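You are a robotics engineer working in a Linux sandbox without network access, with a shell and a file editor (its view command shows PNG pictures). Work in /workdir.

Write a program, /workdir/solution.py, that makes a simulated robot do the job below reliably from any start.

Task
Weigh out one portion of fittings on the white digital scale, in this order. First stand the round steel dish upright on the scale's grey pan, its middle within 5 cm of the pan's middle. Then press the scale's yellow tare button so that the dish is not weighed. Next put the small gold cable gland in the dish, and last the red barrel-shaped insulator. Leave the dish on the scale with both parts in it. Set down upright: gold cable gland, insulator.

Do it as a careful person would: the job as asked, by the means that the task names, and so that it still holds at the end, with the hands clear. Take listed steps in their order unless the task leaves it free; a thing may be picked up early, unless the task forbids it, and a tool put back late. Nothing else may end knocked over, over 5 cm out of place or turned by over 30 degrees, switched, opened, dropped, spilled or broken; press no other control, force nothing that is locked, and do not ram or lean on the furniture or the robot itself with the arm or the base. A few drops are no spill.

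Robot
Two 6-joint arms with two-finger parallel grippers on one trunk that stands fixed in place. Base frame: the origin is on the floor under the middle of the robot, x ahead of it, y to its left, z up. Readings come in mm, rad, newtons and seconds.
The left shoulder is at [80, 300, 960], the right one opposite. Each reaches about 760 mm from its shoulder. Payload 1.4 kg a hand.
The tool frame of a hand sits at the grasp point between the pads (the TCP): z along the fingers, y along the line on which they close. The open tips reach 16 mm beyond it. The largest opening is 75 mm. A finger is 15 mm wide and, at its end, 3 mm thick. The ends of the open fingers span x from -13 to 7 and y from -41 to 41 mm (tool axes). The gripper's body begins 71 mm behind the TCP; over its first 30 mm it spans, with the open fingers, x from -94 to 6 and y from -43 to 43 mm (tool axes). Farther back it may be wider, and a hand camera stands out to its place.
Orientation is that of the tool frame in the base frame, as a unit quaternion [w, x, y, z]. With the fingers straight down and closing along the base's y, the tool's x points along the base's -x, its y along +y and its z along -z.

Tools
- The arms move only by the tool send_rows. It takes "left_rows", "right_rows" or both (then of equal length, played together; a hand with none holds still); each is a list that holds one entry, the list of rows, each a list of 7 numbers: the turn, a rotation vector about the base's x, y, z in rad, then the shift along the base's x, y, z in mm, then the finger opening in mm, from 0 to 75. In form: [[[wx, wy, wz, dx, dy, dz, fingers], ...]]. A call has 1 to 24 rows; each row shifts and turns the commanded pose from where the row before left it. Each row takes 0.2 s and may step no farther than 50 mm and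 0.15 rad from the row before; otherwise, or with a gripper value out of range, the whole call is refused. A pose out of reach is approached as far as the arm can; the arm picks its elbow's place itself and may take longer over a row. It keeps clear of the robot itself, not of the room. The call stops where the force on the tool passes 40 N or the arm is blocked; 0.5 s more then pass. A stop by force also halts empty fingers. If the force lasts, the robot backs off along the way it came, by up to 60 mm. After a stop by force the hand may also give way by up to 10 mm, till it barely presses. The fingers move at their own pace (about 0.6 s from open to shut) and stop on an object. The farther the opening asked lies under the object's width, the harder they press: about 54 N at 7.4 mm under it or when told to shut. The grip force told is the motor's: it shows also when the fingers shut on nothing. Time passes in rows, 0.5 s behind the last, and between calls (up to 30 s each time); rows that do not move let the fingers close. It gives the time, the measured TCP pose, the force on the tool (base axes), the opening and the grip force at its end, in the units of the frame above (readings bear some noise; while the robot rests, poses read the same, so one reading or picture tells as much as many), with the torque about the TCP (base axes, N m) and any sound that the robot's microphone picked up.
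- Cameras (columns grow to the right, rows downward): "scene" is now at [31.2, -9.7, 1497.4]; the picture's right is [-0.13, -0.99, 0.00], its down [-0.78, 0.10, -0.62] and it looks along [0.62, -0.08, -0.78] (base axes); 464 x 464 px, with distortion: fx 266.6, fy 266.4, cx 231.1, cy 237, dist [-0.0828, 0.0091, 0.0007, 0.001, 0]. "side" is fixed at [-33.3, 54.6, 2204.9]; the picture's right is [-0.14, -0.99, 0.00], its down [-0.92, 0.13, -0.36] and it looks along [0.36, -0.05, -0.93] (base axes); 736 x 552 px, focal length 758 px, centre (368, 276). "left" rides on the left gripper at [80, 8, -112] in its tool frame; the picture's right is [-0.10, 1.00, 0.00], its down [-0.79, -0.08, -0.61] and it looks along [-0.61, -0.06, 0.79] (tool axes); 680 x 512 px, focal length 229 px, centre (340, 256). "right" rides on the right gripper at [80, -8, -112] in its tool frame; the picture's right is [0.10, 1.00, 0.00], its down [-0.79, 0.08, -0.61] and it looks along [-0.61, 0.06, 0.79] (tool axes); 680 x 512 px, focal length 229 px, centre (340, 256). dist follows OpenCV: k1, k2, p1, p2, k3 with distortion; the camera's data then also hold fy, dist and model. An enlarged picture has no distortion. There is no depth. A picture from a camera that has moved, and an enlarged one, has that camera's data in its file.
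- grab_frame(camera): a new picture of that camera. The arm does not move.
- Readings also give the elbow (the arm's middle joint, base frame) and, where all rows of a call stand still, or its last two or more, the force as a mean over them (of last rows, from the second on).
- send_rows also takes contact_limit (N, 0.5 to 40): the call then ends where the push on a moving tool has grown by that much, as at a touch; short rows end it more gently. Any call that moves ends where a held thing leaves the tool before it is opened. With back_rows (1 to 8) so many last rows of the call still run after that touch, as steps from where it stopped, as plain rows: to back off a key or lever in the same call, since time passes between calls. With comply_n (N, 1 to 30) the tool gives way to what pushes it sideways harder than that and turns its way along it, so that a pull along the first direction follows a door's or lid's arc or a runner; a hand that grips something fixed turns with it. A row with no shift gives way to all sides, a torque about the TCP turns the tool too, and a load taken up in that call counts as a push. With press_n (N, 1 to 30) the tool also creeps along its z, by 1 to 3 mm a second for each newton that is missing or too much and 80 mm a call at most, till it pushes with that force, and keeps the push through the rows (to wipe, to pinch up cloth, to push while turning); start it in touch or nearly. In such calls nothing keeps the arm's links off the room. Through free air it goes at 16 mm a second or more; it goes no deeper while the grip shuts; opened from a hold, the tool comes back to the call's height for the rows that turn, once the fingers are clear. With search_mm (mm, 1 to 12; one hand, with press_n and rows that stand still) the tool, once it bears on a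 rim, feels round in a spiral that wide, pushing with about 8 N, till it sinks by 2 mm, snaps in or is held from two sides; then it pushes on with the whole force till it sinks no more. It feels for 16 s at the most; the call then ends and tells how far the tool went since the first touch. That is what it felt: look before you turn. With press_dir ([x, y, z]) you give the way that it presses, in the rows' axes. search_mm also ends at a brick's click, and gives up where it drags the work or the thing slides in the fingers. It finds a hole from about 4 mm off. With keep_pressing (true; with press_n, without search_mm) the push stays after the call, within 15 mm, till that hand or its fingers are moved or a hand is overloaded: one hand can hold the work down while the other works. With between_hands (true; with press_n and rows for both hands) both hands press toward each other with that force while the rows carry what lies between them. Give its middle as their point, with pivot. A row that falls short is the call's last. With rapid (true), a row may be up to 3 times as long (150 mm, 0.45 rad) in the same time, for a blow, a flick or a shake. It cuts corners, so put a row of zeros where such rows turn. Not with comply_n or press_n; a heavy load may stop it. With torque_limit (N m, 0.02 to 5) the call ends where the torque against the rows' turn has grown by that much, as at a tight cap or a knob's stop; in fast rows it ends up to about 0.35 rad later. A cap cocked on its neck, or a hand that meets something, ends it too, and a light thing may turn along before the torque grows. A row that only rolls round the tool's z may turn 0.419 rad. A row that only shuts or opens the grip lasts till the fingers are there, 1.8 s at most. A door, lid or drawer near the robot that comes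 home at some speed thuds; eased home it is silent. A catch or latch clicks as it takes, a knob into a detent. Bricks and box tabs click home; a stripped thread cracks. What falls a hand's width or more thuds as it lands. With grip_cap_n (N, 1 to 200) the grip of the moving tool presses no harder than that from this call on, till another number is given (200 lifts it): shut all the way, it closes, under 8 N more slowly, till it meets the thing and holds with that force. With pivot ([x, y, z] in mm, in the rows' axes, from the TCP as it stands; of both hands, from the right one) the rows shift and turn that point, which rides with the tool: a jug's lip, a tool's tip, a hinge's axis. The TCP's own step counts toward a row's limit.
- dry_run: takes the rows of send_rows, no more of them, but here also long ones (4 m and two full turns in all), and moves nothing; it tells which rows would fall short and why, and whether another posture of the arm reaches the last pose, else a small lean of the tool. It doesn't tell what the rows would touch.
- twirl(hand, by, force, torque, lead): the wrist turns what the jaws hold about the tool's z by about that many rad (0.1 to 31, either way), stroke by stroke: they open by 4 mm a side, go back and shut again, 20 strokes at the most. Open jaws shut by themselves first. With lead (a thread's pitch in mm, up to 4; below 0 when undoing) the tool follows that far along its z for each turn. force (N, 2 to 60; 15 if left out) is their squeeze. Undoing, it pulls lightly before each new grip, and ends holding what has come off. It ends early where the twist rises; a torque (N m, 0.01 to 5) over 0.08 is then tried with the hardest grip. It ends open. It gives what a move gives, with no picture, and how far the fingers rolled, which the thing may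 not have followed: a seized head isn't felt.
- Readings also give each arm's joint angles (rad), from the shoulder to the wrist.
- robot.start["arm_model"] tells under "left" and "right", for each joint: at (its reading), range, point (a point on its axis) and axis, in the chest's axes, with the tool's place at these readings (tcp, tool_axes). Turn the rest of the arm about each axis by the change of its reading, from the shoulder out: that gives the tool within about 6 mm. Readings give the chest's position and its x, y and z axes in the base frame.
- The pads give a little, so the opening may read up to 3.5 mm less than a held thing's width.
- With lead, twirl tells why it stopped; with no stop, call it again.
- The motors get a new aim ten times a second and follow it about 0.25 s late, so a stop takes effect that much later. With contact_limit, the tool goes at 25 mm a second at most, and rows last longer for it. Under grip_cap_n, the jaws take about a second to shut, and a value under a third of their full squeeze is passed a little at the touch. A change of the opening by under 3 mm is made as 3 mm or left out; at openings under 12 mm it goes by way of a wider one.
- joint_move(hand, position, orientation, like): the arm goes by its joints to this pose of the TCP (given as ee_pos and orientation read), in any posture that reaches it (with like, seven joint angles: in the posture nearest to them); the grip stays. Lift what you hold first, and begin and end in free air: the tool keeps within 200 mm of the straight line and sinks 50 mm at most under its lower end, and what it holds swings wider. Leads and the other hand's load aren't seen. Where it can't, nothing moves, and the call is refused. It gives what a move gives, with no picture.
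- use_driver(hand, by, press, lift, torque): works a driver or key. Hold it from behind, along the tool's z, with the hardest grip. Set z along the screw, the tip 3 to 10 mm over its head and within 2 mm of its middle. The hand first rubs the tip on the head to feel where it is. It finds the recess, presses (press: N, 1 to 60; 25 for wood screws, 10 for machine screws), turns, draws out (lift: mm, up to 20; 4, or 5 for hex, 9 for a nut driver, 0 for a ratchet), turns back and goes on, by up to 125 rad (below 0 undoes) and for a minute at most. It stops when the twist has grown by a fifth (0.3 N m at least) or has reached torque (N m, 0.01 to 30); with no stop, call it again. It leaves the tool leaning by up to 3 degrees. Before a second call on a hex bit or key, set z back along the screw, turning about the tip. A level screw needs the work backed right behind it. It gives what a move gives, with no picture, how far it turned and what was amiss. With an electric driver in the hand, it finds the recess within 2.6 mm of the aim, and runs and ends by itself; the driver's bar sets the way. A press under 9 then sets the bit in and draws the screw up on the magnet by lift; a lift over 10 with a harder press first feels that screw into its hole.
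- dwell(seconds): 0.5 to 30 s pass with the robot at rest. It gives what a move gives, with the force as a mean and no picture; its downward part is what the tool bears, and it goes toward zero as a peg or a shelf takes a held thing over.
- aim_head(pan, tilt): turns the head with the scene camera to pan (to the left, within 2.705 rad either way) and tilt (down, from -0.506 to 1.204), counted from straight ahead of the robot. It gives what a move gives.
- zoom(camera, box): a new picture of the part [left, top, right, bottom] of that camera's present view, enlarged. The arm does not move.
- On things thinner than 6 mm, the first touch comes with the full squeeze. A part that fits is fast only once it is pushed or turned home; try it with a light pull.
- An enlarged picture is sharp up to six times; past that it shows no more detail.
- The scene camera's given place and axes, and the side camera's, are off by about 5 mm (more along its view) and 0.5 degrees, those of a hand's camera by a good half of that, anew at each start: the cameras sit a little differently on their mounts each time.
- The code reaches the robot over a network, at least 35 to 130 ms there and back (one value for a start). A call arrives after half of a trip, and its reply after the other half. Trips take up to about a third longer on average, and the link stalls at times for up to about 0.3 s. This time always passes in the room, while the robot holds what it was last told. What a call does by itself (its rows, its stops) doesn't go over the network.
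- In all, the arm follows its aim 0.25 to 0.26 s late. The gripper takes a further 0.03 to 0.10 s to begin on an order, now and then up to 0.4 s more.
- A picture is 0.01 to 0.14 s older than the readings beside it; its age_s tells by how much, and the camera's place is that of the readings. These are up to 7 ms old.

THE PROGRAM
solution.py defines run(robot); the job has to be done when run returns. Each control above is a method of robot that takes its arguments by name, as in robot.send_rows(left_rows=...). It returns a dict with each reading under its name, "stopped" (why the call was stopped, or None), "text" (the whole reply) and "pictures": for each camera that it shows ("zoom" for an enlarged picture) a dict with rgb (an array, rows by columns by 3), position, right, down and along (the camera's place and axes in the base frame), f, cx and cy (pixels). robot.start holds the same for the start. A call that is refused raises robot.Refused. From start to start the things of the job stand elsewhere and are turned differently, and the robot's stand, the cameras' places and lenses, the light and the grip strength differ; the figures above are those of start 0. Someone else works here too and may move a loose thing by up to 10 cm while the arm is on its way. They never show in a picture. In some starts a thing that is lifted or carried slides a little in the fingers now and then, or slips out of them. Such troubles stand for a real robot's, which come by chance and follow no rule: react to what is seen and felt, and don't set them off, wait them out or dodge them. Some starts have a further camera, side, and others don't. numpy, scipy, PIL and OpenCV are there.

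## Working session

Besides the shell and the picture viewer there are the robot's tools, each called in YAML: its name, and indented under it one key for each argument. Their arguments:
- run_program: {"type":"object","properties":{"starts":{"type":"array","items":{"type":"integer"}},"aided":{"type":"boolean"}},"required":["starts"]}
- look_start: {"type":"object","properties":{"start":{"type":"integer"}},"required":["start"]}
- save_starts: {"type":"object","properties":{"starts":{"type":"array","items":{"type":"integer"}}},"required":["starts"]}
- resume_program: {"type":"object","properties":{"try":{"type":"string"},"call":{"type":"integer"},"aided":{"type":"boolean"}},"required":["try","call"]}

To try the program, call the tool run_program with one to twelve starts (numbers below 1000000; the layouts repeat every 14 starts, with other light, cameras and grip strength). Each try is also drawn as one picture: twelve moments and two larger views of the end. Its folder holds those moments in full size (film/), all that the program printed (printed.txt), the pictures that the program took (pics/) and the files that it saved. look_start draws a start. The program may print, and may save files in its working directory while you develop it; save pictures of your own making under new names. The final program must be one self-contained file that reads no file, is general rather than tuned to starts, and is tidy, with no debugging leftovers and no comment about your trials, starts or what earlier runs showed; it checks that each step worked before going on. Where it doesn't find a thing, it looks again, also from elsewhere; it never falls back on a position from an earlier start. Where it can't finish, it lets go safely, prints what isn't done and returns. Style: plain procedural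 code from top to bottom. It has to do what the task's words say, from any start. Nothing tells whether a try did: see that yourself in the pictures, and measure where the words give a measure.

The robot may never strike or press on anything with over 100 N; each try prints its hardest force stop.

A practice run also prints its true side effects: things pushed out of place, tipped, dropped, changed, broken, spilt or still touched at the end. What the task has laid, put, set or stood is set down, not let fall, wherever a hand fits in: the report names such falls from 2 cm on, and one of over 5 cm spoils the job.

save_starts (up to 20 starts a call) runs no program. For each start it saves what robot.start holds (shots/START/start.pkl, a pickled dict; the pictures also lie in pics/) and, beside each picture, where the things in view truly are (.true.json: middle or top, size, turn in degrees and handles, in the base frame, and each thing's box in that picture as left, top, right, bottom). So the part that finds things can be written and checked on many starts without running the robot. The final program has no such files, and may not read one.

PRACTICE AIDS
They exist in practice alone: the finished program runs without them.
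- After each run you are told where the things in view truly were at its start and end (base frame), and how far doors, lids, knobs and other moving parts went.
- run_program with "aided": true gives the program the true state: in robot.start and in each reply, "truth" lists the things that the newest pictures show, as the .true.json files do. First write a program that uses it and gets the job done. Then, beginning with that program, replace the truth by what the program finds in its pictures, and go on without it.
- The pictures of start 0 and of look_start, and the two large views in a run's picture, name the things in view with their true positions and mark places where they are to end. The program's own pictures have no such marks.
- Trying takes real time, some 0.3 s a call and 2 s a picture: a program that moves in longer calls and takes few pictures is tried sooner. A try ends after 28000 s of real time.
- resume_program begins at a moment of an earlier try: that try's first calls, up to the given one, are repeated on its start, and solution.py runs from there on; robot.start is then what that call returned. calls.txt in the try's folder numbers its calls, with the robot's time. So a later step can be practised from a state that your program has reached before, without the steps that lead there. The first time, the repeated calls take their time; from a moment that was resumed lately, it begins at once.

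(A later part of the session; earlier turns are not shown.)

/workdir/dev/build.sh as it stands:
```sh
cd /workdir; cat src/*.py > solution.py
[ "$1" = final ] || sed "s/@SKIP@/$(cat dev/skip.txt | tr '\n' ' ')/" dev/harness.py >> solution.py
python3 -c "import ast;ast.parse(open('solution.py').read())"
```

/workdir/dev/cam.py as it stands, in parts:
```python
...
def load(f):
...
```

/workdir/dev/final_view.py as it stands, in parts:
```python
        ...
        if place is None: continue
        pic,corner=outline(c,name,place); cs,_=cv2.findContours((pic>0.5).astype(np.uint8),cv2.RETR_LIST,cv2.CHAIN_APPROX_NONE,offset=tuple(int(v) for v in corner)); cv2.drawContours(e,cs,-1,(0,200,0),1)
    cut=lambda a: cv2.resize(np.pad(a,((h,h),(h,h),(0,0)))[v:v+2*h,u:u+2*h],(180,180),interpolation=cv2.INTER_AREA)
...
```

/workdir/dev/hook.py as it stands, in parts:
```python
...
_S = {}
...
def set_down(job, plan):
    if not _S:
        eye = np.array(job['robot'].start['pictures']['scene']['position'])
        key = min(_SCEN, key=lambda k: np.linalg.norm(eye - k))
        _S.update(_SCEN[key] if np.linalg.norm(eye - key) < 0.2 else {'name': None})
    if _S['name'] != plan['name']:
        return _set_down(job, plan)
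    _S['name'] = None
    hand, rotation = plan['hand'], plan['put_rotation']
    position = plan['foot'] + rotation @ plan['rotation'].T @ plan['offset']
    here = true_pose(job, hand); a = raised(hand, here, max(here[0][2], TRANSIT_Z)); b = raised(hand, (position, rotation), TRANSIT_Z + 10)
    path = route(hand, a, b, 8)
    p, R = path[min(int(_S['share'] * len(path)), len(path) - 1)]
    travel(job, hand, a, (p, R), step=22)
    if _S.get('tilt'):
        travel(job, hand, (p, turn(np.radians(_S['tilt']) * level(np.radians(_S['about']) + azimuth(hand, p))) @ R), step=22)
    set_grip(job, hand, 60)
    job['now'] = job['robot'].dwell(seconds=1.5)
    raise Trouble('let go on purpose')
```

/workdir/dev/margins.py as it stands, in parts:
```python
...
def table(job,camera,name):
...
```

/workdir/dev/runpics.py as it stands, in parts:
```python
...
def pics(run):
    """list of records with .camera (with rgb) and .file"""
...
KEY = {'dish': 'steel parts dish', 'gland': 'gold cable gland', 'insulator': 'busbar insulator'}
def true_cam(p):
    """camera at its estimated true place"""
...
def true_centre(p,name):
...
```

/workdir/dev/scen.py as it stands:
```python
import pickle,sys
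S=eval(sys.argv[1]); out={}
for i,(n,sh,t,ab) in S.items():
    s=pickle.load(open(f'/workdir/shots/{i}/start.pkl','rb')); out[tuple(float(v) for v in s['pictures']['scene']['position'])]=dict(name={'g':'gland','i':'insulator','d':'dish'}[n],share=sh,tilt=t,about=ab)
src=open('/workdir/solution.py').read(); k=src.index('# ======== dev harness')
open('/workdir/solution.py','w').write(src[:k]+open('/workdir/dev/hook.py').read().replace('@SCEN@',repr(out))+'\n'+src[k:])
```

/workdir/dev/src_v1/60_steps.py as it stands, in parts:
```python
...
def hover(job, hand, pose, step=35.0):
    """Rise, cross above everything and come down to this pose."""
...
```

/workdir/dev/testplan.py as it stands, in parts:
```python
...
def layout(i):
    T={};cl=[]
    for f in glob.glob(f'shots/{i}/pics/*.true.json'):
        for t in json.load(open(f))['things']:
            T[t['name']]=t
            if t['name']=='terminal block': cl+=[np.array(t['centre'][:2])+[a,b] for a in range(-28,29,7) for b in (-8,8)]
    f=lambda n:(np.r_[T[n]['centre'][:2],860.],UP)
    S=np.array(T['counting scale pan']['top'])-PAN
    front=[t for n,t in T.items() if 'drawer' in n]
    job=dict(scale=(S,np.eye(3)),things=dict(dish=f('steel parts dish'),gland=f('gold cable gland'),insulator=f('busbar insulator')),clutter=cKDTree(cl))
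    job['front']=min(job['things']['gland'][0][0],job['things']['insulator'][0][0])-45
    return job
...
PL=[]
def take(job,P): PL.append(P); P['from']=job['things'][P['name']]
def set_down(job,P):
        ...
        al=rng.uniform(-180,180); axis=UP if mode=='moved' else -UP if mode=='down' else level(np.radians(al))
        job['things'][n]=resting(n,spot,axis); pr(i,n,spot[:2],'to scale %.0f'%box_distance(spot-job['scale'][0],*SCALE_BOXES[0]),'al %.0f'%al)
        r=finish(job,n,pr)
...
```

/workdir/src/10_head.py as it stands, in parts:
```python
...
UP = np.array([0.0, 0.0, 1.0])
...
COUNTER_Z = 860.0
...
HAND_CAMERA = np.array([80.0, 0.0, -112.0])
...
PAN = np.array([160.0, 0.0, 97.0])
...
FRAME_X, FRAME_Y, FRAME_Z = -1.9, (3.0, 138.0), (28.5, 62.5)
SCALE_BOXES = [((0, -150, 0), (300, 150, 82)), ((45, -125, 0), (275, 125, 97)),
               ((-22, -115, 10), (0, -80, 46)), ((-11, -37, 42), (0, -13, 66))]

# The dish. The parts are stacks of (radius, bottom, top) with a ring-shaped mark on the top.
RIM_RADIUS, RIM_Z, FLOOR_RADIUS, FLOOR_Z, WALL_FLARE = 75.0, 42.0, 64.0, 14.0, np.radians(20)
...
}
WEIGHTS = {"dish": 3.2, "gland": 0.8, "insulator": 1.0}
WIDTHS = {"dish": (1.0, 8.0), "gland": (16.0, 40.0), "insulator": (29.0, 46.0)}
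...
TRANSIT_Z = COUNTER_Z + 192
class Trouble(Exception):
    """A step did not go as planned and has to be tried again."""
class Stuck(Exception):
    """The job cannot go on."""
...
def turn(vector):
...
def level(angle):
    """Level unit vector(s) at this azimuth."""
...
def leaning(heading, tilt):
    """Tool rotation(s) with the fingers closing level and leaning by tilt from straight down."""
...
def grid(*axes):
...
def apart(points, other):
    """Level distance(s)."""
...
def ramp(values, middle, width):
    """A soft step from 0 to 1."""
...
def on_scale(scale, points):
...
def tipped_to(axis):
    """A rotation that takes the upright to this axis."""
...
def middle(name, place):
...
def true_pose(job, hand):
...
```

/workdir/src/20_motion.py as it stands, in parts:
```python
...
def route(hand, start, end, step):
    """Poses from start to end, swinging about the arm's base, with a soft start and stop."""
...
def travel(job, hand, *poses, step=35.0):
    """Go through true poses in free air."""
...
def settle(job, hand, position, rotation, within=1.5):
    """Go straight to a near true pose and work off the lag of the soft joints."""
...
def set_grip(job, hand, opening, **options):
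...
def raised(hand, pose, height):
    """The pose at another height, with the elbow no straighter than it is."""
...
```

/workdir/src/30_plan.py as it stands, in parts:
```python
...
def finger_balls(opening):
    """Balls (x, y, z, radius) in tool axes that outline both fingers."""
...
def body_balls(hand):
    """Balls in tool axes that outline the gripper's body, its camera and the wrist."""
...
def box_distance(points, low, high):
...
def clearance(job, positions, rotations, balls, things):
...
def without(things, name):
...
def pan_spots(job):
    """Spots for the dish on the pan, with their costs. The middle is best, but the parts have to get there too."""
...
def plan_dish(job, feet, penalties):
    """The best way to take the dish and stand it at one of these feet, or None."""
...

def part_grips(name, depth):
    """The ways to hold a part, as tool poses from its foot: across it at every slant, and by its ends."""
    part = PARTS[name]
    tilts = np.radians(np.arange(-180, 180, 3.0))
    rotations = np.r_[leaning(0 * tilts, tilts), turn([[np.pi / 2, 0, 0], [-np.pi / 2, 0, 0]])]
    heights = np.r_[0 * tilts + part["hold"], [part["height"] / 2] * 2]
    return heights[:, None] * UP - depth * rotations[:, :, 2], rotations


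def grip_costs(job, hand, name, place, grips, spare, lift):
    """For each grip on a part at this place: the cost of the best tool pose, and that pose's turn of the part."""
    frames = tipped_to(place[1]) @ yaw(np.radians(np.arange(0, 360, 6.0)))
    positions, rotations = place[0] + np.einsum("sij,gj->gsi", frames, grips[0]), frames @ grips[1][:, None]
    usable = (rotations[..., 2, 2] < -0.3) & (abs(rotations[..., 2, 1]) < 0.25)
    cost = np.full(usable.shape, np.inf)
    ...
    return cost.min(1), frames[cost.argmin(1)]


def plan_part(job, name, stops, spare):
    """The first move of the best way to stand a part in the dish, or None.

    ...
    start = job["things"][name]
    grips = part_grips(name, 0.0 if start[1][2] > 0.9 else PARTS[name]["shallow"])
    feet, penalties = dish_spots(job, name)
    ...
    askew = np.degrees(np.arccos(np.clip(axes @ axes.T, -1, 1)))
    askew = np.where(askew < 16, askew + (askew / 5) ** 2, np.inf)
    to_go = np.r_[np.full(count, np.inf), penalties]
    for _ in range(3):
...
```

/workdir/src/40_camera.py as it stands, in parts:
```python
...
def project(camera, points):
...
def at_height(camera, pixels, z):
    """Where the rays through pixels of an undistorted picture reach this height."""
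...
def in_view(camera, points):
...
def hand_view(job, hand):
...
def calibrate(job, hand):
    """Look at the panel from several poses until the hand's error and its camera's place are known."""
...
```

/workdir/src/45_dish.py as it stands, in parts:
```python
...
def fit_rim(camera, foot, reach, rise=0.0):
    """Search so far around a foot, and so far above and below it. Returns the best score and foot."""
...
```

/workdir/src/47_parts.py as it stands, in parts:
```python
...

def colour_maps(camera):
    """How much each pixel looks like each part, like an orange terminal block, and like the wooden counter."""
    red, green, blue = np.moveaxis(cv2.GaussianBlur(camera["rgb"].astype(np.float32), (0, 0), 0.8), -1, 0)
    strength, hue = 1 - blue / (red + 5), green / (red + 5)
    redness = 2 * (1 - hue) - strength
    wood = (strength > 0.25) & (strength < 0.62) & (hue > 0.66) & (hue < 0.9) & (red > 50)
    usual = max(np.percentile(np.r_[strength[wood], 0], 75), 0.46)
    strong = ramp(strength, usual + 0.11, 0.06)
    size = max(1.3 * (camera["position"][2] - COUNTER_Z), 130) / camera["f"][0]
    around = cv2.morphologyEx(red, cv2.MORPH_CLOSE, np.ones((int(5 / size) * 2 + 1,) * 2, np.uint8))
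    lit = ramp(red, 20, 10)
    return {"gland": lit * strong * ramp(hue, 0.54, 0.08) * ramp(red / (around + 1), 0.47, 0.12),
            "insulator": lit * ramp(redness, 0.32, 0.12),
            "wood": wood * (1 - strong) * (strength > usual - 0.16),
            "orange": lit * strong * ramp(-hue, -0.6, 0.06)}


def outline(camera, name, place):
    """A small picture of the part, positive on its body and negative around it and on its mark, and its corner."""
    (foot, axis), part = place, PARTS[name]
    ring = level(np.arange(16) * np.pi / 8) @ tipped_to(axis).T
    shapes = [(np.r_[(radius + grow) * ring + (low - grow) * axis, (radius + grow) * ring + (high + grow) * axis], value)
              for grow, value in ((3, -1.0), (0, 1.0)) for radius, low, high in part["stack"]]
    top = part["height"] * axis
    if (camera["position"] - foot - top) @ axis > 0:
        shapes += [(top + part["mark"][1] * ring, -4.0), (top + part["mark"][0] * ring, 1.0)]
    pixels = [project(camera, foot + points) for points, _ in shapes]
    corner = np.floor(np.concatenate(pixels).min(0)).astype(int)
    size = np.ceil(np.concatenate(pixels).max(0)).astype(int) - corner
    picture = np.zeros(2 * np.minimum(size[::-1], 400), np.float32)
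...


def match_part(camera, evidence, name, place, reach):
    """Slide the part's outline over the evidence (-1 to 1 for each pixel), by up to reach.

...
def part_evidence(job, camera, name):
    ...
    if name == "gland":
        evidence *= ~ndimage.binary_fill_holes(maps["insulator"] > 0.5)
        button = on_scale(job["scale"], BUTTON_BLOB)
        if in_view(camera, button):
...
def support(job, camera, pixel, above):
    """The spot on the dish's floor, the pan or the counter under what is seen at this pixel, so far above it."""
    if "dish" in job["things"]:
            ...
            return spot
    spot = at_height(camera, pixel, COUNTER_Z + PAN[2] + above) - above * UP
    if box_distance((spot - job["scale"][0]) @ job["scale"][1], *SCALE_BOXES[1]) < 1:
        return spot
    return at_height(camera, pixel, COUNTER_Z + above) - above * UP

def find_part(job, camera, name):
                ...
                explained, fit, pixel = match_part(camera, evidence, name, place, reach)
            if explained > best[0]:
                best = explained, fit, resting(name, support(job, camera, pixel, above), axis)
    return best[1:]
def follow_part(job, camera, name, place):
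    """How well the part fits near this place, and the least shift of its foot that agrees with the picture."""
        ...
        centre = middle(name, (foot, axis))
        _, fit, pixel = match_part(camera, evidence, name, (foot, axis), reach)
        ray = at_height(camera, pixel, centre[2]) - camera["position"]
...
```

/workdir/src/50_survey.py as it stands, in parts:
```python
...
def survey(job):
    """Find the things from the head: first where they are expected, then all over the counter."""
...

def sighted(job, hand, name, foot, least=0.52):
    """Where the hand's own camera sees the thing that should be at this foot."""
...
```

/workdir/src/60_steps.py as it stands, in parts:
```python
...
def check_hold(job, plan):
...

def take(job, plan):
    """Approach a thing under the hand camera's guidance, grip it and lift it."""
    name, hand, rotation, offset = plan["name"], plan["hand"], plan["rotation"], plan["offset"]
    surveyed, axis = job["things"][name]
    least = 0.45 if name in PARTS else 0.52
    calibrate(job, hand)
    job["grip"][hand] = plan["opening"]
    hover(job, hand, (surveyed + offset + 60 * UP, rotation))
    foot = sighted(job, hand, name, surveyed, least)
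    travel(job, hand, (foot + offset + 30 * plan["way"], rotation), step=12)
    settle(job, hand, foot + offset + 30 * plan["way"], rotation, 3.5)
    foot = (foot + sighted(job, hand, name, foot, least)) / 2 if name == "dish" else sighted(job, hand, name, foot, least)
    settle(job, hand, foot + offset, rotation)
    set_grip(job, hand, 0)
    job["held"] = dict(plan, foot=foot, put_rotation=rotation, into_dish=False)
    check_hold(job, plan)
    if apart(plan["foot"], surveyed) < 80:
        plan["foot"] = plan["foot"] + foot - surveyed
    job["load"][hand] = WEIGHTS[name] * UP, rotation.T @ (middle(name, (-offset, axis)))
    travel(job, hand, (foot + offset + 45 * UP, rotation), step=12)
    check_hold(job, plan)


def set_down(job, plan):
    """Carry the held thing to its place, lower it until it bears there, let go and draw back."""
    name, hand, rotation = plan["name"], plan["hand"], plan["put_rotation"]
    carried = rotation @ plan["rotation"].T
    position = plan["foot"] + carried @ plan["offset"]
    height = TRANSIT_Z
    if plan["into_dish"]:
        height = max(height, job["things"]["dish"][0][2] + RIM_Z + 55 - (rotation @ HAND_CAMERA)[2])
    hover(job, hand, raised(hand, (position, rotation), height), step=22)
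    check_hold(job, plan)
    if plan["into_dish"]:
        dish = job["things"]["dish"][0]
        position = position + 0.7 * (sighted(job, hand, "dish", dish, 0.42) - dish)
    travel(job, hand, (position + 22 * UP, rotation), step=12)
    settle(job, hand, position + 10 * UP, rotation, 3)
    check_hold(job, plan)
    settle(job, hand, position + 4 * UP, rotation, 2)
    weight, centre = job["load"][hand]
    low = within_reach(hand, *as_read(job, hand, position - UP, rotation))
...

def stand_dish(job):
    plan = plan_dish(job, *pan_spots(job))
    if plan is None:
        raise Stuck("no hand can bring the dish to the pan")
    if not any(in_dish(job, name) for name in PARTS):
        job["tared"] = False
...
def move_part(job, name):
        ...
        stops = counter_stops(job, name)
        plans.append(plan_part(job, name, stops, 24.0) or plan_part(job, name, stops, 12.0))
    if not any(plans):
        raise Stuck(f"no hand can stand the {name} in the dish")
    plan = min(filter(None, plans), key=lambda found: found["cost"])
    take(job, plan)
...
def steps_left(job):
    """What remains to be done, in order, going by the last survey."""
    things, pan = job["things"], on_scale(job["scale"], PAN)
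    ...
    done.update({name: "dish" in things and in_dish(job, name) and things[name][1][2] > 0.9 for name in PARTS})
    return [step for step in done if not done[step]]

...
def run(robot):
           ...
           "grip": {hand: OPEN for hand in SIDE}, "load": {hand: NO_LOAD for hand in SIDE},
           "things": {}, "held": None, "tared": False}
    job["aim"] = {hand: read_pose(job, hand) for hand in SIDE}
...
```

View /tmp/m.png

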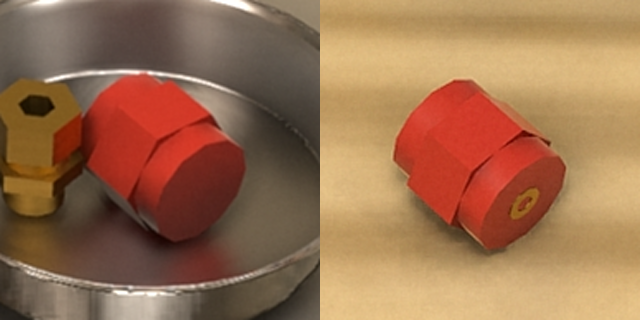

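```bash
cd /workdir; export OMP_NUM_THREADS=1 OPENBLAS_NUM_THREADS=1
python3 - <<'E'
p='src/10_head.py'; s=open(p).read()
old=s[s.index('# The dish. The parts'):s.index('WEIGHTS =')]
new='''# The dish. The parts are stacks of (radius, bottom, top) with a ring-shaped mark on one or both ends.
RIM_RADIUS, RIM_Z, FLOOR_RADIUS, FLOOR_Z, WALL_FLARE = 75.0, 42.0, 64.0, 14.0, np.radians(20)
PARTS = {
    "gland": {"stack": [(10, 0, 8), (13.2, 8, 14), (10, 14, 20), (12.5, 20, 35)], "mark": (0.0, 4.6), "ends": (1, -1),
              "radius": 14.0, "height": 35.0, "lying": 12.0, "hold": 25.0, "shallow": 10.0, "spread": 32.0},
    "insulator": {"stack": [(17.7, 0, 7), (19.9, 7, 29), (17.7, 29, 40)], "mark": (3.0, 5.6), "ends": (1,),
                  "radius": 21.0, "height": 40.0, "lying": 18.0, "hold": 25.0, "shallow": 5.0, "spread": 26.0},
}
'''
s=s.replace(old,new); open(p,'w').write(s)
p='src/47_parts.py'; s=open(p).read()
old=s[s.index('def colour_maps'):s.index('    pixels = [project(camera, foot + points)')]
new='''def colour_maps(camera):
    """How much each pixel looks like each part, like an orange terminal block, and like the wooden counter."""
    red, green, blue = np.moveaxis(cv2.GaussianBlur(camera["rgb"].astype(np.float32), (0, 0), 0.8), -1, 0)
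    strength, hue = 1 - blue / (red + 5), green / (red + 5)
    redness = 2 * (1 - hue) - strength
    wood = (strength > 0.25) & (strength < 0.62) & (hue > 0.66) & (hue < 0.9) & (red > 50)
    usual = max(np.percentile(np.r_[strength[wood], 0], 75), 0.46)
    strong = ramp(strength, usual + 0.11, 0.06)
    shiny = ramp(green, 170, 30) * ramp(hue, 0.82, 0.04) * ramp(hue + strength - 1, 0.36, 0.06)
    size = max(1.3 * (camera["position"][2] - COUNTER_Z), 130) / camera["f"][0]
    around = cv2.morphologyEx(np.minimum(red, 200), cv2.MORPH_CLOSE, np.ones((int(5 / size) * 2 + 1,) * 2, np.uint8))
    lit = ramp(red, 20, 10)
    return {"gland": np.maximum(lit * strong * ramp(hue, 0.54, 0.08) * ramp(red / (around + 1), 0.47, 0.12), shiny),
            "insulator": lit * ramp(redness, 0.32, 0.12),
            "wood": wood * (1 - strong) * (strength > usual - 0.16),
            "orange": lit * strong * ramp(-hue, -0.6, 0.06)}


def outline(camera, name, place, mark):
    """A small picture of the part (1 on its body, -1 around it, this value on its marks), and its corner."""
    (foot, axis), part = place, PARTS[name]
    ring = level(np.arange(16) * np.pi / 8) @ tipped_to(axis).T
    shapes = [(np.r_[(radius + grow) * ring + (low - grow) * axis, (radius + grow) * ring + (high + grow) * axis], fill)
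              for grow, fill in ((3, -1.0), (0, 1.0)) for radius, low, high in part["stack"]]
    for end in part["ends"]:
        face = (1 + end) / 2 * part["height"] * axis
        if end * (camera["position"] - foot - face) @ axis > 0:
            shapes += [(face + part["mark"][1] * ring, mark), (face + part["mark"][0] * ring, 1.0)]
'''
s=s.replace(old,new)
s=s.replace('def match_part(camera, evidence, name, place, reach):','def match_part(camera, evidence, name, place, reach, mark=-4.0):').replace('outline(camera, name, place)\n','outline(camera, name, place, mark)\n')
s=s.replace('match_part(camera, evidence, name, (foot, axis), reach)','match_part(camera, evidence, name, (foot, axis), reach, mark=0.0)')
s=s.replace('''        evidence *= ~ndimage.binary_fill_holes(maps["insulator"] > 0.5)
''','''        evidence *= ~ndimage.binary_fill_holes(maps["insulator"] > 0.5) & (camera["rgb"][..., 1] < 235)
''')
open(p,'w').write(s)
E
sed -i 's/outline(c,name,place)/outline(c,name,place,-4.)/' dev/final_view.py dev/testpart.py
cat > dev/margins2.py <<'E'
exec(open('/workdir/dev/margins.py').read().split("if __name__")[0])
for run in sorted(sum([glob.glob(g) for g in sys.argv[1:]],[])):
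    seen=set(); out=[]
    for p in pics(run):
        if 'box' not in p['args'] or p['args']['box'][2]-p['args']['box'][0]>140 or 'scale' not in p['job'] or 'head_error' not in p['job']: continue
        if 'look_for' not in ' '.join(p['stack']) and 'survey' not in ' '.join(p['stack']): continue
        c=true_cam(p); job=dict(p['job']); job['things']={'dish':(true_centre(p,'dish')-21*UP,UP)}; job.setdefault('front',job['scale'][0][0]-195)
        for name in ['gland']:
            m=true_centre(p,name); T=p['truth'][KEY[name]]; key=(name,tuple((m//8).astype(int)),true_centre(p,'insulator')[2]>950)
            if key in seen or m[2]<850 or not in_view(c,m+35*level(np.arange(4)*np.pi/2)).all(): continue
            seen.add(key); t=table(job,c,name)
            if t: out.append('z%d t%d U%.0f/%.2f D%+.0f L%+.0f'%(m[2],T['tilt'],*t['U'][:2],t['D'][0]-t['U'][0],t['L'][0]-t['U'][0]))
    print(run[-11:],' | '.join(out))
E
python3 dev/margins2.py 'runs/009*' 'runs/010*' 'runs/007*' > /tmp/a.txt &
(for m in dish moved down; do echo; echo $m; python3 dev/testplan.py $m 1 q; done) > /tmp/b.txt 2>&1 &
python3 dev/testpart.py hand 'runs/009*' 'runs/010_start2' | cut -c1-330; wait; cat /tmp/a.txt /tmp/b.txt; nproc
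```

```text
_start12 
_start20 
_start22 

dish
0g:X 1i:X 2g:2 3g:2 4g:X 5g:2 6g:2 7g:X 8i:X 9g:3 10i:X 11i:2 12g:X 13g:X 
moved
0g:1 1i:1 2i:1 3i:1 4i:1 5g:1 6i:1 7g:1 8g:1 9i:1 10i:1 11i:1 12i:1 13g:1 
down
0g:X 1i:3 2i:2 3i:2 4i:2 5g:X 6i:2 7g:X 8g:X 9i:3 10i:2 11i:3 12i:2 13g:X 1Traceback (most recent call last):
  File "/workdir/dev/margins2.py", line 1, in <module>
    exec(open('/workdir/dev/margins.py').read().split("if __name__")[0])
    ~~~~^^^^^^^^^^^^^^^^^^^^^^^^^^^^^^^^^^^^^^^^^^^^^^^^^^^^^^^^^^^^^^^^
  File "<string>", line 1
    exec(open('/workdir/dev/runpics.py').read().split("
                                                      ^
SyntaxError: unterminated string literal (detected at line 1)
Traceback (most recent call last):
  File "/workdir/dev/testpart.py", line 32, in <module>
    elif ('look_closely' in st or p['stack'][-1]=='take:'+name) and name in st and m[2]<890:
                                  ~~~~~~~~~~^^^^
IndexError: list index out of range
```

```bash
cd /workdir; export OMP_NUM_THREADS=1 OPENBLAS_NUM_THREADS=1
sed -i '1s/.*/exec(open("\/workdir\/dev\/margins.py").read().rsplit("if __name__",1)[0])/' dev/margins2.py
sed -i "s/elif ('look_closely' in st or p\['stack'\]\[-1\]=='take:'+name) and name in st and m\[2\]<890:/elif 'sighted:'+p['args']['camera']+':'+name in st:/" dev/testpart.py
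python3 dev/testpart.py hand 'runs/009*' 'runs/010_start[2]' | cut -c1-330;  python3 dev/margins2.py 'runs/009*' 'runs/010*' 'runs/007*'
```

```text
_start12 g96 0.91 [-0.2 -0.6 -0.4] | g100 0.84 [ 0.  -2.4 -0.4] | i130 0.91 [-1.   1.7  0.8] | i135 0.85 [-1.6  1.8  0.4] | i148 0.93 [ 0. -0.  0.] | i152 0.85 [ 0.4 -0.4  0. ]
_start20 g86 0.89 [-3.4  1.9  0.3] | g91 0.87 [-0.5  0.7  1.1] | i123 0.89 [-0.8  1.2  0.4] | i127 0.81 [-1.4  1.3 -0.1]
_start22 g82 0.86 [-0.5  1.2  0.4] | g86 0.80 [-1.6  1.9 -0.7] | i114 0.91 [-0.7  0.  -0.5] | i118 0.87 [-0.7 -0.1 -1.1]
_start23 g87 0.89 [-0.3 -0.6 -0.4] | g91 0.81 [-0.4 -0.1 -1.1] | i126 0.94 [-1.8  3.1  0.2] | i130 0.85 [-2.3  3.4 -0.3]
_start24 g87 0.92 [-1.7  0.7 -0.6] | g91 0.80 [-1.1  0.5 -0.7] | i115 0.89 [0.2 1.4 1.9] | i119 0.79 [-1.1  1.6  1. ]
_start25 g103 0.92 [-0.8 -1.6  0.1] | g107 0.79 [-1.2 -2.1 -0.4] | i139 0.90 [-0.3  1.4  0.9] | i143 0.79 [-1.   1.5 -0.1]
_start27 g81 0.87 [-0.8  1.5  0.3] | g85 0.77 [-1.   1.4 -0.1] | i110 0.94 [-0.4  1.2  0.8] | i114 0.90 [-1.3  1.9  0.9]
9_start7 g89 0.91 [ 0. -0.  0.] | g93 0.83 [-1.4  1.1 -0.1] | i120 0.88 [-1.5  1.   0.3] | i124 0.80 [-3.1  1.8  0.8]
0_start2 g90 0.93 [-1.1 -2.4  1.3] | g93 0.82 [-0.9 -1.7  1. ] | g117 0.80 [-1.3 -0.5 -1.7] | g121 0.83 [-0.8 -0.9 -0.6] | g143 0.73 [-4.7 -2.3 -0.2] | g150 0.73 [-4.7 -2.3 -0.2] | g157 0.75 [-4.7 -2.3 -0.2] | g164 0.74 [-4.8 -2.3 -0.3] | g171 0.76 [-4.7 -2.3 -0.2] | g178 0.70 [-4.7 -2.3 -0.3] | g185 0.71 [-4.7 -2.3 -0.2] | g192
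/007_start0 z877 t0 U1343/0.92 D-211 L-400 | z988 t0 U1358/0.90 D-172 L-499 | z988 t0 U1364/0.90 D-180 L-510
007_start12 z877 t0 U1332/0.92 D-193 L-449 | z1080 t1 U739/0.38 D-0 L+131
/007_start2 z877 t0 U1273/0.92 D-159 L-302 | z988 t0 U1256/0.82 D-182 L-394 | z988 t0 U1104/0.81 D-174 L-300
/007_start3 z877 t0 U1353/0.96 D-206 L-465 | z988 t0 U1274/0.84 D-202 L-410 | z988 t0 U1271/0.84 D-198 L-400
/007_start4 z877 t0 U1165/0.84 D-174 L-288 | z988 t0 U1265/0.83 D-175 L-376 | z988 t0 U1265/0.83 D-183 L-388
/007_start5 z877 t0 U1562/0.96 D-215 L-526 | z988 t0 U1378/0.88 D-174 L-507 | z988 t0 U1392/0.88 D-191 L-516
/007_start6 z877 t0 U1299/0.93 D-176 L-267 | z988 t0 U1472/0.94 D-213 L-551 | z988 t0 U1090/0.93 D-192 L-230
/007_start7 z877 t0 U1232/0.90 D-121 L-282 | z988 t0 U1264/0.84 D-201 L-389
009_start12 z877 t0 U1340/0.92 D-198 L-452 | z988 t0 U1233/0.82 D-159 L-375 | z988 t0 U1245/0.83 D-174 L-382
009_start20 z877 t0 U1274/0.92 D-154 L-255 | z988 t0 U1458/0.94 D-195 L-537 | z988 t0 U1021/0.92 D-147 L-172
009_start22 z877 t0 U1247/0.90 D-180 L-328 | z988 t0 U1269/0.85 D-187 L-405 | z988 t0 U913/0.84 D-80 L-71
009_start23 z877 t0 U1343/0.91 D-176 L-423 | z988 t0 U1305/0.83 D-176 L-420 | z988 t0 U851/0.79 D-111 L-51
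009_start24 z877 t0 U1416/0.95 D-206 L-468 | z988 t0 U1322/0.87 D-197 L-454 | z988 t0 U1327/0.87 D-189 L-459
009_start25 z877 t0 U1388/0.92 D-202 L-449 | z988 t0 U1336/0.88 D-186 L-437 | z988 t0 U1035/0.84 D-70 L-214
009_start27 z877 t0 U1326/0.94 D-193 L-415 | z988 t0 U1354/0.89 D-160 L-488 | z988 t0 U910/0.92 D-149 L-158
/009_start7 z877 t0 U1230/0.90 D-116 L-280 | z988 t0 U1333/0.89 D-193 L-488 | z988 t0 U1287/0.87 D-195 L-434
/010_start0 z877 t0 U1355/0.92 D-201 L-376
/010_start1 z877 t0 U1358/0.93 D-193 L-462 | z988 t0 U1293/0.84 D-186 L-393
/010_start2 z877 t0 U1286/0.92 D-170 L-323 | z985 t90 U740/0.49 D+126 L+526 | z872 t90 U765/0.49 D+105 L+652
/010_start3 z877 t0 U1366/0.96 D-205 L-481 | z988 t0 U1243/0.83 D-168 L-385 | z988 t0 U1054/0.77 D-168 L-322
/010_start4 z877 t0 U1195/0.86 D-184 L-353
/010_start5 z877 t0 U1572/0.97 D-225 L-528 | z988 t0 U1375/0.86 D-202 L-468 | z988 t0 U1136/0.85 D-162 L-221
```

```bash
cd /workdir; export OMP_NUM_THREADS=1 OPENBLAS_NUM_THREADS=1
cat > dev/slides.py <<'E'
exec(open('/workdir/dev/runpics.py').read().split("if __name__")[0])
for run in sorted(sum([glob.glob(g) for g in sys.argv[1:]],[])):
    M=pickle.load(open(run+'/moves.pkl','rb')); job=pickle.load(open(run+'/pics.pkl','rb'))[-1]['job']; out=[]
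    for name in KEY:
        rec=[]
        for m,nx in zip(M,M[1:]):
            st=' '.join(m['stack']); g=m['now'][m['hand']+'_finger_gap']
            if m['load'][0][2]==WEIGHTS[name] and WIDTHS[name][0]<g<WIDTHS[name][1] and m['now'][m['hand']+'_gripper_force']>20:
                T=m['truth']; c=on_scale(job['scale'],np.array(T[KEY[name]]['centre'])-np.array(T['counting scale pan']['top'])+PAN)
                rec.append((m['n'],c-m['true'][0],T[KEY[name]]['tilt'],m['true'][0],c))
        # truth trails by one call: pair each truth with the pose of the same call only where at rest
        if rec: out.append(name[0]+' '+' '.join('%d'%r[2] for r in rec)+' dz %.0f'%(rec[-1][1][2]))
    print(run[-11:],' | '.join(out))
E
python3 dev/slides.py 'runs/007*' 'runs/009*' 'runs/010*'; grep -n "" runs/009_start22/log.txt | sed -n '/set_down/,$p' | grep -A22 "> set_down" | tail -24 | cut -c1-200
```

```text
/007_start0 d 4 4 4 4 4 3 3 dz -10 | g 0 1 0 2 2 1 1 dz -8 | i 1 1 1 1 1 1 1 dz -3
007_start12 d 3 2 2 2 3 3 3 3 3 3 2 2 2 2 dz -15 | g 1 6 6 5 5 5 4 4 dz -16
/007_start2 d 2 2 2 2 2 2 2 2 2 2 dz -16 | g 0 1 1 1 1 1 1 1 1 1 dz -6 | i 0 1 1 1 0 0 0 dz -4
/007_start3 d 2 1 1 0 1 1 2 dz -16 | g 1 2 2 3 1 1 1 0 1 dz -8 | i 1 1 1 1 1 1 0 0 0 1 1 0 0 1 0 0 0 dz -4
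/007_start4 d 1 1 1 1 2 1 1 dz -12 | g 2 1 0 0 1 1 1 1 1 1 1 1 1 1 1 1 1 dz -6 | i 0 1 1 1 1 0 0 dz -2
/007_start5 d 1 1 1 1 0 0 0 dz -14 | g 1 1 1 1 1 1 0 1 0 0 0 0 dz -6 | i 0 1 1 0 1 0 0 0 0 dz -5
/007_start6 d 3 3 3 3 3 3 4 4 4 4 4 dz -11 | g 0 1 1 1 0 1 1 1 1 1 dz -3 | i 0 5 5 4 4 4 5 5 dz -3
/007_start7 d 1 1 1 1 1 1 1 1 1 1 1 1 1 1 1 1 dz -13 | g 1 3 4 3 3 2 2 2 dz -7 | i 1 dz -6
009_start12 d 2 0 0 0 1 1 1 1 1 1 1 1 1 0 0 dz -20 | g 0 3 4 3 3 4 4 3 2 3 4 4 dz -16 | i 1 1 0 0 0 0 0 0 1 0 0 0 1 1 0 1 0 dz -8
009_start20 d 2 2 2 2 3 3 3 2 2 1 dz -10 | g 1 2 1 1 1 1 1 0 1 1 0 0 0 dz -7 | i 0 1 2 2 1 1 1 1 1 1 2 2 dz -4
009_start22 d 3 2 2 2 2 1 1 1 dz -17 | g 0 1 1 1 1 1 1 1 1 1 1 1 1 1 dz -6 | i 0 1 1 0 1 0 0 1 0 dz -5
009_start23 d 3 2 1 2 2 2 2 1 1 1 2 2 2 2 dz -15 | g 0 1 1 0 1 2 1 1 1 1 1 1 1 1 1 1 1 1 1 1 dz -4 | i 1 0 1 1 1 1 1 1 0 1 1 dz -2
009_start24 d 3 3 3 3 2 2 2 2 1 1 dz -17 | g 1 3 1 0 1 1 1 1 1 dz -7 | i 1 1 1 1 1 1 1 1 1 1 dz -4
009_start25 d 3 1 1 1 1 1 1 0 0 0 0 0 dz -19 | g 1 1 1 2 1 1 1 1 1 1 1 1 1 1 dz -8 | i 0 1 1 1 1 1 0 0 dz -5
009_start27 d 2 2 2 1 1 1 1 1 1 0 dz -17 | g 0 5 7 7 7 6 6 6 7 7 dz -6 | i 1 1 1 1 0 0 0 0 0 0 1 dz -3
/009_start7 d 1 1 1 1 0 0 0 0 dz -17 | g 0 3 4 4 3 2 2 3 2 4 4 dz -9 | i 1 1 1 1 1 1 1 0 0 0 1 1 1 0 0 dz -4
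/010_start0 d 4 4 4 4 4 4 3 3 dz -10 | g 0 1 46 46 46 dz -4
/010_start1 d 3 3 3 3 3 2 2 2 dz -14 | g 1 1 1 1 1 1 1 1 1 0 0 0 dz -5 | i 1 0 44 dz -3
/010_start2 d 3 3 3 3 3 3 3 3 3 3 3 3 3 3 3 3 3 3 3 dz -13 | g 0 1 1 34 91 106 90 91 92 91 91 91 dz -9
/010_start3 d 1 1 1 1 1 1 1 1 1 dz -17 | g 0 4 4 3 3 3 3 dz -9 | i 1 1 1 40 dz -3
/010_start4 d 2 2 1 1 2 1 1 1 0 0 dz -17 | g 1 5 30 dz -1
/010_start5 d 3 1 1 2 2 2 2 2 1 1 1 1 dz -16 | g 1 1 1 0 0 0 0 0 dz -8 | i 1 1 29 0 1 1 0 0 0 0 0 1 0 dz -5
--
312:  > set_down
313:    @@ busbar insulator [ 548.  -145.3 1053. ] tilt 1 yaw -37.0 moved [176.  18. 131.] from tcp [174.9  17.8 126.2]
314:    #124 t186.2 r 24 true [ 548.2 -145.6 1056.9] lag [-49.5   5.3  -3. ] [-1.   1.6  7.8] F [-9.4, -2.4, -6.6] gap 35.9 57.4   
315:    @@ busbar insulator [ 593.  -144.4 1055. ] tilt 1 yaw -44.0 moved [45.  1.  2.] from tcp [44.8  1.3 -1.9]
316:    #125 t188.2 r 7 true [ 593.  -147.2 1058.7] lag [-4.5  3.4 -1.1] [-0.3  0.7  0.5] F [-3.8, -1.3, -1.4] gap 35.9 58.1   
317:    > sighted right dish
318:      #127 pic {'camera': 'right'}
319:      > learn_from_panel right
320:      < views 9 model [0.3 0.1 0.2] [-3.7 -3.3  0.8] last [0.6 0.2 0.1] [-1.3 -4.2  0.5]
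321:      > fit_rim
322:      < fit_rim (0.61, [ 647.8 -144.   950.6])
323:    < sighted [ 647.8 -144.   950.6]
324:    @@ busbar insulator [ 615.  -139.4 1016. ] tilt 0 yaw -44.0 moved [ 22.   5. -39.] from tcp [ 22.    7.9 -42.7]
325:    #128 t191.4 r 6 true [ 616.  -141.9 1019.7] lag [-6.8  1.8 -2. ] [-0.5  1.4  0.4] F [-2.8, -0.3, -1.2] gap 35.9 57.9   
326:    @@ busbar insulator [ 622.  -142.4 1003. ] tilt 1 yaw -45.0 moved [  7.  -3. -13.] from tcp [  6.   -0.5 -16.7]
327:    #129 t192.4 r 2 true [ 622.1 -144.9 1007.3] lag [-4.4  1.5  3.8] [-0.3  0.5  0.5] F [-0.2, -0.5, 2.1] gap 35.9 57.7   
328:    @@ busbar insulator [ 621.  -143.4  996. ] tilt 0 yaw -45.0 moved [-1. -1. -7.] from tcp [ -1.1   1.5 -11.3]
329:    #130 t193.3 r 1 true [ 621.  -145.6 1000.2] lag [-3.1  0.4  2.5] [-0.3  0.4  0.3] F [-2.9, -0.8, 0.4] gap 35.9 57.8   
330:    @@ busbar insulator [ 621.  -143.4  991. ] tilt 0 yaw -45.0 moved [ 0.  0. -5.] from tcp [-0.   2.3 -9.2]
331:    #131 t194.1 r 1 true [ 621.4 -145.1  995.9] lag [-1.4 -0.2  3. ] [-0.3  0.1  0.1] F [8.8, 3.0, 3.8] gap 35.9 57.8   
332:    #132 t196.7 r 10 true [ 621.4 -143.6  994.6] lag [ 8.8  2.9 20.3] [ 1.1 -3.6  0. ] F [-5.3, -0.2, -0.8] gap 35.9 58.1   
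333:    #133 t198.0 r 3 true [ 620.8 -144.   995.8] lag [-0.6 -0.4  1.2] [-0.1  0.1 -0.2] F [8.6, 2.6, 3.2] gap 35.9 57.8   
334:    #134 t200.5 r 4 true [ 620.8 -144.3  995.4] lag [-0.6 -0.7  0.8] [-0.1  0.1 -0.2] F [0.6, -0.4, -0.3] gap 49.9 0.0   
```

```bash
cd /workdir; export OMP_NUM_THREADS=1 OPENBLAS_NUM_THREADS=1
cp -r src dev/src_v2
python3 - <<'E'
def sub(p,old,new):
    s=open(p).read(); assert s.count(old)==1,(p,old,s.count(old)); open(p,'w').write(s.replace(old,new))
p='src/47_parts.py'
sub(p,'''    """The spot on the dish's floor, the pan or the counter under what is seen at this pixel, so far above it."""''',
'''    """The spot on the dish's floor, the scale or the counter under what is seen at this pixel, so far above it."""''')
sub(p,'''    spot = at_height(camera, pixel, COUNTER_Z + PAN[2] + above) - above * UP
    if box_distance((spot - job["scale"][0]) @ job["scale"][1], *SCALE_BOXES[1]) < 1:
        return spot
''','''    for low, high in SCALE_BOXES[:2]:
        spot = at_height(camera, pixel, COUNTER_Z + high[2] + above) - above * UP
        if box_distance((spot - job["scale"][0]) @ job["scale"][1], low, high) < 1:
            return spot
''')
sub('src/10_head.py','[((0, -150, 0), (300, 150, 82)), ((45, -125, 0), (275, 125, 97)),','[((45, -125, 0), (275, 125, 97)), ((0, -150, 0), (300, 150, 82)),')
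sub(p,'''            if explained > best[0]:
                best = explained, fit,''','''            merit = explained * (1.04 if axis[2] > 0.9 else 1.0)
            if merit > best[0]:
                best = merit, fit,''')
p='src/30_plan.py'
s=open(p).read()
sub(p,s[s.index('def part_grips'):s.index('def grip_costs')],'''def part_grips(name, upright):
    """The ways to hold a part, as tool poses from its foot: across it at every slant, and by its ends.

    One that has fallen over is held nearer the fingertips, and may be held near either end."""
    part = PARTS[name]
    tilts = np.radians(np.arange(-180, 180, 3.0))
    heights, tilts = grid([part["hold"]] if upright else [part["hold"], part["height"] - part["hold"]], tilts)
    rotations = np.r_[leaning(0 * tilts, tilts), turn([[np.pi / 2, 0, 0], [-np.pi / 2, 0, 0]])]
    heights = np.r_[heights, [part["height"] / 2] * 2]
    return heights[:, None] * UP - (0.0 if upright else part["shallow"]) * rotations[:, :, 2], rotations


''')
sub(p,'''part_grips(name, 0.0 if start[1][2] > 0.9 else PARTS[name]["shallow"])''','''part_grips(name, start[1][2] > 0.9)''')
sub(p,'''    askew = np.where(askew < 16, askew + (askew / 5) ** 2, np.inf)
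''','''    alike = (askew < 16) & (np.linalg.norm(grips[0][:, None] - grips[0], axis=-1) < 4)
    askew = np.where(alike, askew + (askew / 5) ** 2, np.inf)
''')
p='src/50_survey.py'
s=open(p).read()
sub(p,s[s.index('def sighted'):],'''def sighted(job, hand, name, foot, least):
    """Where the hand's own camera sees the thing that should be at this foot.

    If it does not see it there, the head has to look again. Should that confirm the place, the job goes on."""
    camera = hand_view(job, hand)
    if name in PARTS:
        fit, seen = follow_part(job, camera, name, (foot, job["things"][name][1]))
    elif camera["position"][2] > foot[2] + RIM_Z + 25:
        fit, seen = fit_rim(camera, foot, 24, 12)
    else:
        return foot
    doubtful = fit < least or np.linalg.norm(seen - foot) > (12 if name in PARTS else 24)
    if doubtful and not any(np.linalg.norm(foot - earlier) < 6 for earlier in job["doubted"]):
        job["doubted"].append(foot)
        raise Trouble(f"the {name} is not where it was seen")
    return seen if fit >= least else foot


''')
p='src/60_steps.py'
s=open(p).read()
sub(p,s[s.index('def take('):s.index('    weight, centre = job["load"][hand]')],'''def take(job, plan):
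    """Approach a thing under the hand camera's guidance, grip it and lift it."""
    name, hand, rotation, offset = plan["name"], plan["hand"], plan["rotation"], plan["offset"]
    surveyed, axis = job["things"][name]
    calibrate(job, hand)
    job["grip"][hand] = plan["opening"]
    hover(job, hand, (surveyed + offset + 60 * UP, rotation))
    first = sighted(job, hand, name, surveyed, 0.52)
    travel(job, hand, (first + offset + 30 * plan["way"], rotation), step=12)
    settle(job, hand, first + offset + 30 * plan["way"], rotation, 3.5)
    foot = sighted(job, hand, name, first, 0.52)
    if name == "dish":
        foot = (first + foot) / 2
    settle(job, hand, foot + offset, rotation)
    set_grip(job, hand, 0)
    job["held"] = dict(plan, foot=foot, put_rotation=rotation, into_dish=False)
    check_hold(job, plan)
    if apart(plan["foot"], surveyed) < 80:
        plan["foot"] = plan["foot"] + foot - surveyed
    job["load"][hand] = WEIGHTS[name] * UP, rotation.T @ (middle(name, (-offset, axis)))
    job["lifted"].add(name)
    travel(job, hand, (foot + offset + 45 * UP, rotation), step=12)
    check_hold(job, plan)


def carry(job, plan, there):
    """Bring the held thing to this pose, climbing on the way as gently as the things around allow."""
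    name, hand = plan["name"], plan["hand"]
    ring = (54 if name == "dish" else 0) * level(np.arange(12) * np.pi / 6) @ plan["rotation"]
    balls = np.r_[finger_balls(job["now"][hand + "_finger_gap"]), body_balls(hand),
                  np.c_[job["load"][hand][1] + ring, np.full(len(ring), 26)]]
    here = true_pose(job, hand)
    above = raised(hand, here, max(here[0][2], there[0][2]))
    for top in route(hand, above, there, 25)[::-1] + [above]:
        poses = [np.array(column) for column in zip(here, *route(hand, here, top, 10))]
        gaps = clearance(job, *poses, balls, without(job["things"], name))
        if gaps.min() > min(18, gaps[0] - 1):
            break
    travel(job, hand, top, there, step=22)
    check_hold(job, plan)


def set_down(job, plan):
    """Carry the held thing to its place, lower it until it bears there, let go and draw back."""
    name, hand, rotation = plan["name"], plan["hand"], plan["put_rotation"]
    carried = rotation @ plan["rotation"].T
    position = plan["foot"] + carried @ plan["offset"]
    height = position[2] + 45
    if plan["into_dish"]:
        height = max(TRANSIT_Z, job["things"]["dish"][0][2] + RIM_Z + 55 - (rotation @ HAND_CAMERA)[2])
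    elif name in PARTS or position[2] < COUNTER_Z + PAN[2]:
        height = TRANSIT_Z
    carry(job, plan, raised(hand, (position, rotation), height))
    if plan["into_dish"]:
        dish = job["things"]["dish"][0]
        position = position + 0.7 * (sighted(job, hand, "dish", dish, 0.42) - dish)
    travel(job, hand, (position + 22 * UP, rotation), step=12)
    check_hold(job, plan)
    job["lifted"].discard(name)
    try:
        settle(job, hand, position + 10 * UP, rotation, 3)
        settle(job, hand, position + 4 * UP, rotation, 2)
    except Trouble:
        # A thing that has slid in the fingers bears early. Higher up, something is in its way.
        if true_pose(job, hand)[0][2] > position[2] + 20:
            job["lifted"].add(name)
            raise
    check_hold(job, plan)
''')
sub(p,'''def stand_dish(job):
    plan = plan_dish(job, *pan_spots(job))
    if plan is None:
        raise Stuck("no hand can bring the dish to the pan")
''','''def out_of_reach(job, name):
    """Give up on a thing. One that has fallen may well be in its place already, so that is looked at first."""
    if name not in job["lifted"]:
        raise Stuck(f"no hand can bring the {name} to its place")
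    job["lifted"].discard(name)
    raise Trouble(f"no hand can take the fallen {name}")


def stand_dish(job):
    plan = plan_dish(job, *pan_spots(job))
    if plan is None:
        out_of_reach(job, "dish")
''')
sub(p,'''        plans.append(plan_part(job, name, stops, 24.0) or plan_part(job, name, stops, 12.0))
    if not any(plans):
        raise Stuck(f"no hand can stand the {name} in the dish")
''','''        plans.append(next(filter(None, (plan_part(job, name, stops, spare) for spare in (24.0, 12.0, 5.0))), None))
    if not any(plans):
        out_of_reach(job, name)
''')
sub(p,'''    """What remains to be done, in order, going by the last survey."""''','''    """What remains to be done, in order, going by the last survey. What fell into its place is not yet set down."""''')
sub(p,'''if not done[step]]''','''if not done[step] or step in job["lifted"]]''')
sub(p,'''"things": {}, "held": None, "tared": False}''','''"things": {}, "doubted": [], "held": None, "lifted": set(), "tared": False}''')
E
sed -i "s/job=dict(scale=/job=dict(lifted=set(),scale=/; s/\*SCALE_BOXES\[0\]/*SCALE_BOXES[1]/" dev/testplan.py
time (for m in dish down; do echo; echo $m; python3 dev/testplan.py $m 1 q; done)
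```

```text
dish
0g:2 1i:X 2g:2 3g:2 4g:2 5g:2 6g:2 7g:2 8i:2 9g:3 10i:2 11i:2 12g:X 13g:X 
down
0g:2 1i:3 2i:2 3i:2 4i:2 5g:3 6i:2 7g:2 8g:2 9i:3 10i:2 11i:3 12i:2 13g:2 
real	9m21.857s
user	9m17.118s
sys	0m3.917s
```

```bash
cd /workdir; export OMP_NUM_THREADS=1 OPENBLAS_NUM_THREADS=1
grep -c "lifted" src/60_steps.py; grep -n "def carry\|def out_of_reach" src/60_steps.py
python3 - <<'E'
p='dev/hook.py'; s=open(p).read()
s=s.replace('''    travel(job, hand, a, (p, R), step=22)
''','''    if _S.get('height'):
        p, R = np.r_[here[0][:2] + _S['shift'], COUNTER_Z + _S['height']], here[1]; a = here
    travel(job, hand, a, (p, R), step=22)
''')
open(p,'w').write(s)
p='dev/scen.py'; s=open(p).read()
s=s.replace('for i,(n,sh,t,ab) in','for i,(n,sh,t,ab,*h) in').replace('about=ab)','about=ab,height=h[0] if h else 0,shift=h[1:] if h else None)')
open(p,'w').write(s)
E
bash dev/build.sh; python3 dev/scen.py "{0:('g',0,55,0,55,20,0),1:('i',0,60,0,60,10,0),2:('g',1,35,0),3:('i',1,40,180),4:('g',0,55,180,55,30,0),6:('i',0,60,180,60,10,0)}"; python3 -c "import ast;ast.parse(open('solution.py').read())"; grep -n "_SCEN =" solution.py | cut -c1-260
```

```text
7
38:def carry(job, plan, there):
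114:def out_of_reach(job, name):
1370:_SCEN = {(31.2, -9.7, 1497.4): {'name': 'gland', 'share': 0, 'tilt': 55, 'about': 0, 'height': 55, 'shift': [20, 0]}, (38.8, -2.3, 1508.2): {'name': 'insulator', 'share': 0, 'tilt': 60, 'about': 0, 'height': 60, 'shift': [10, 0]}, (29.8, 25.2, 1500.2): {'
```

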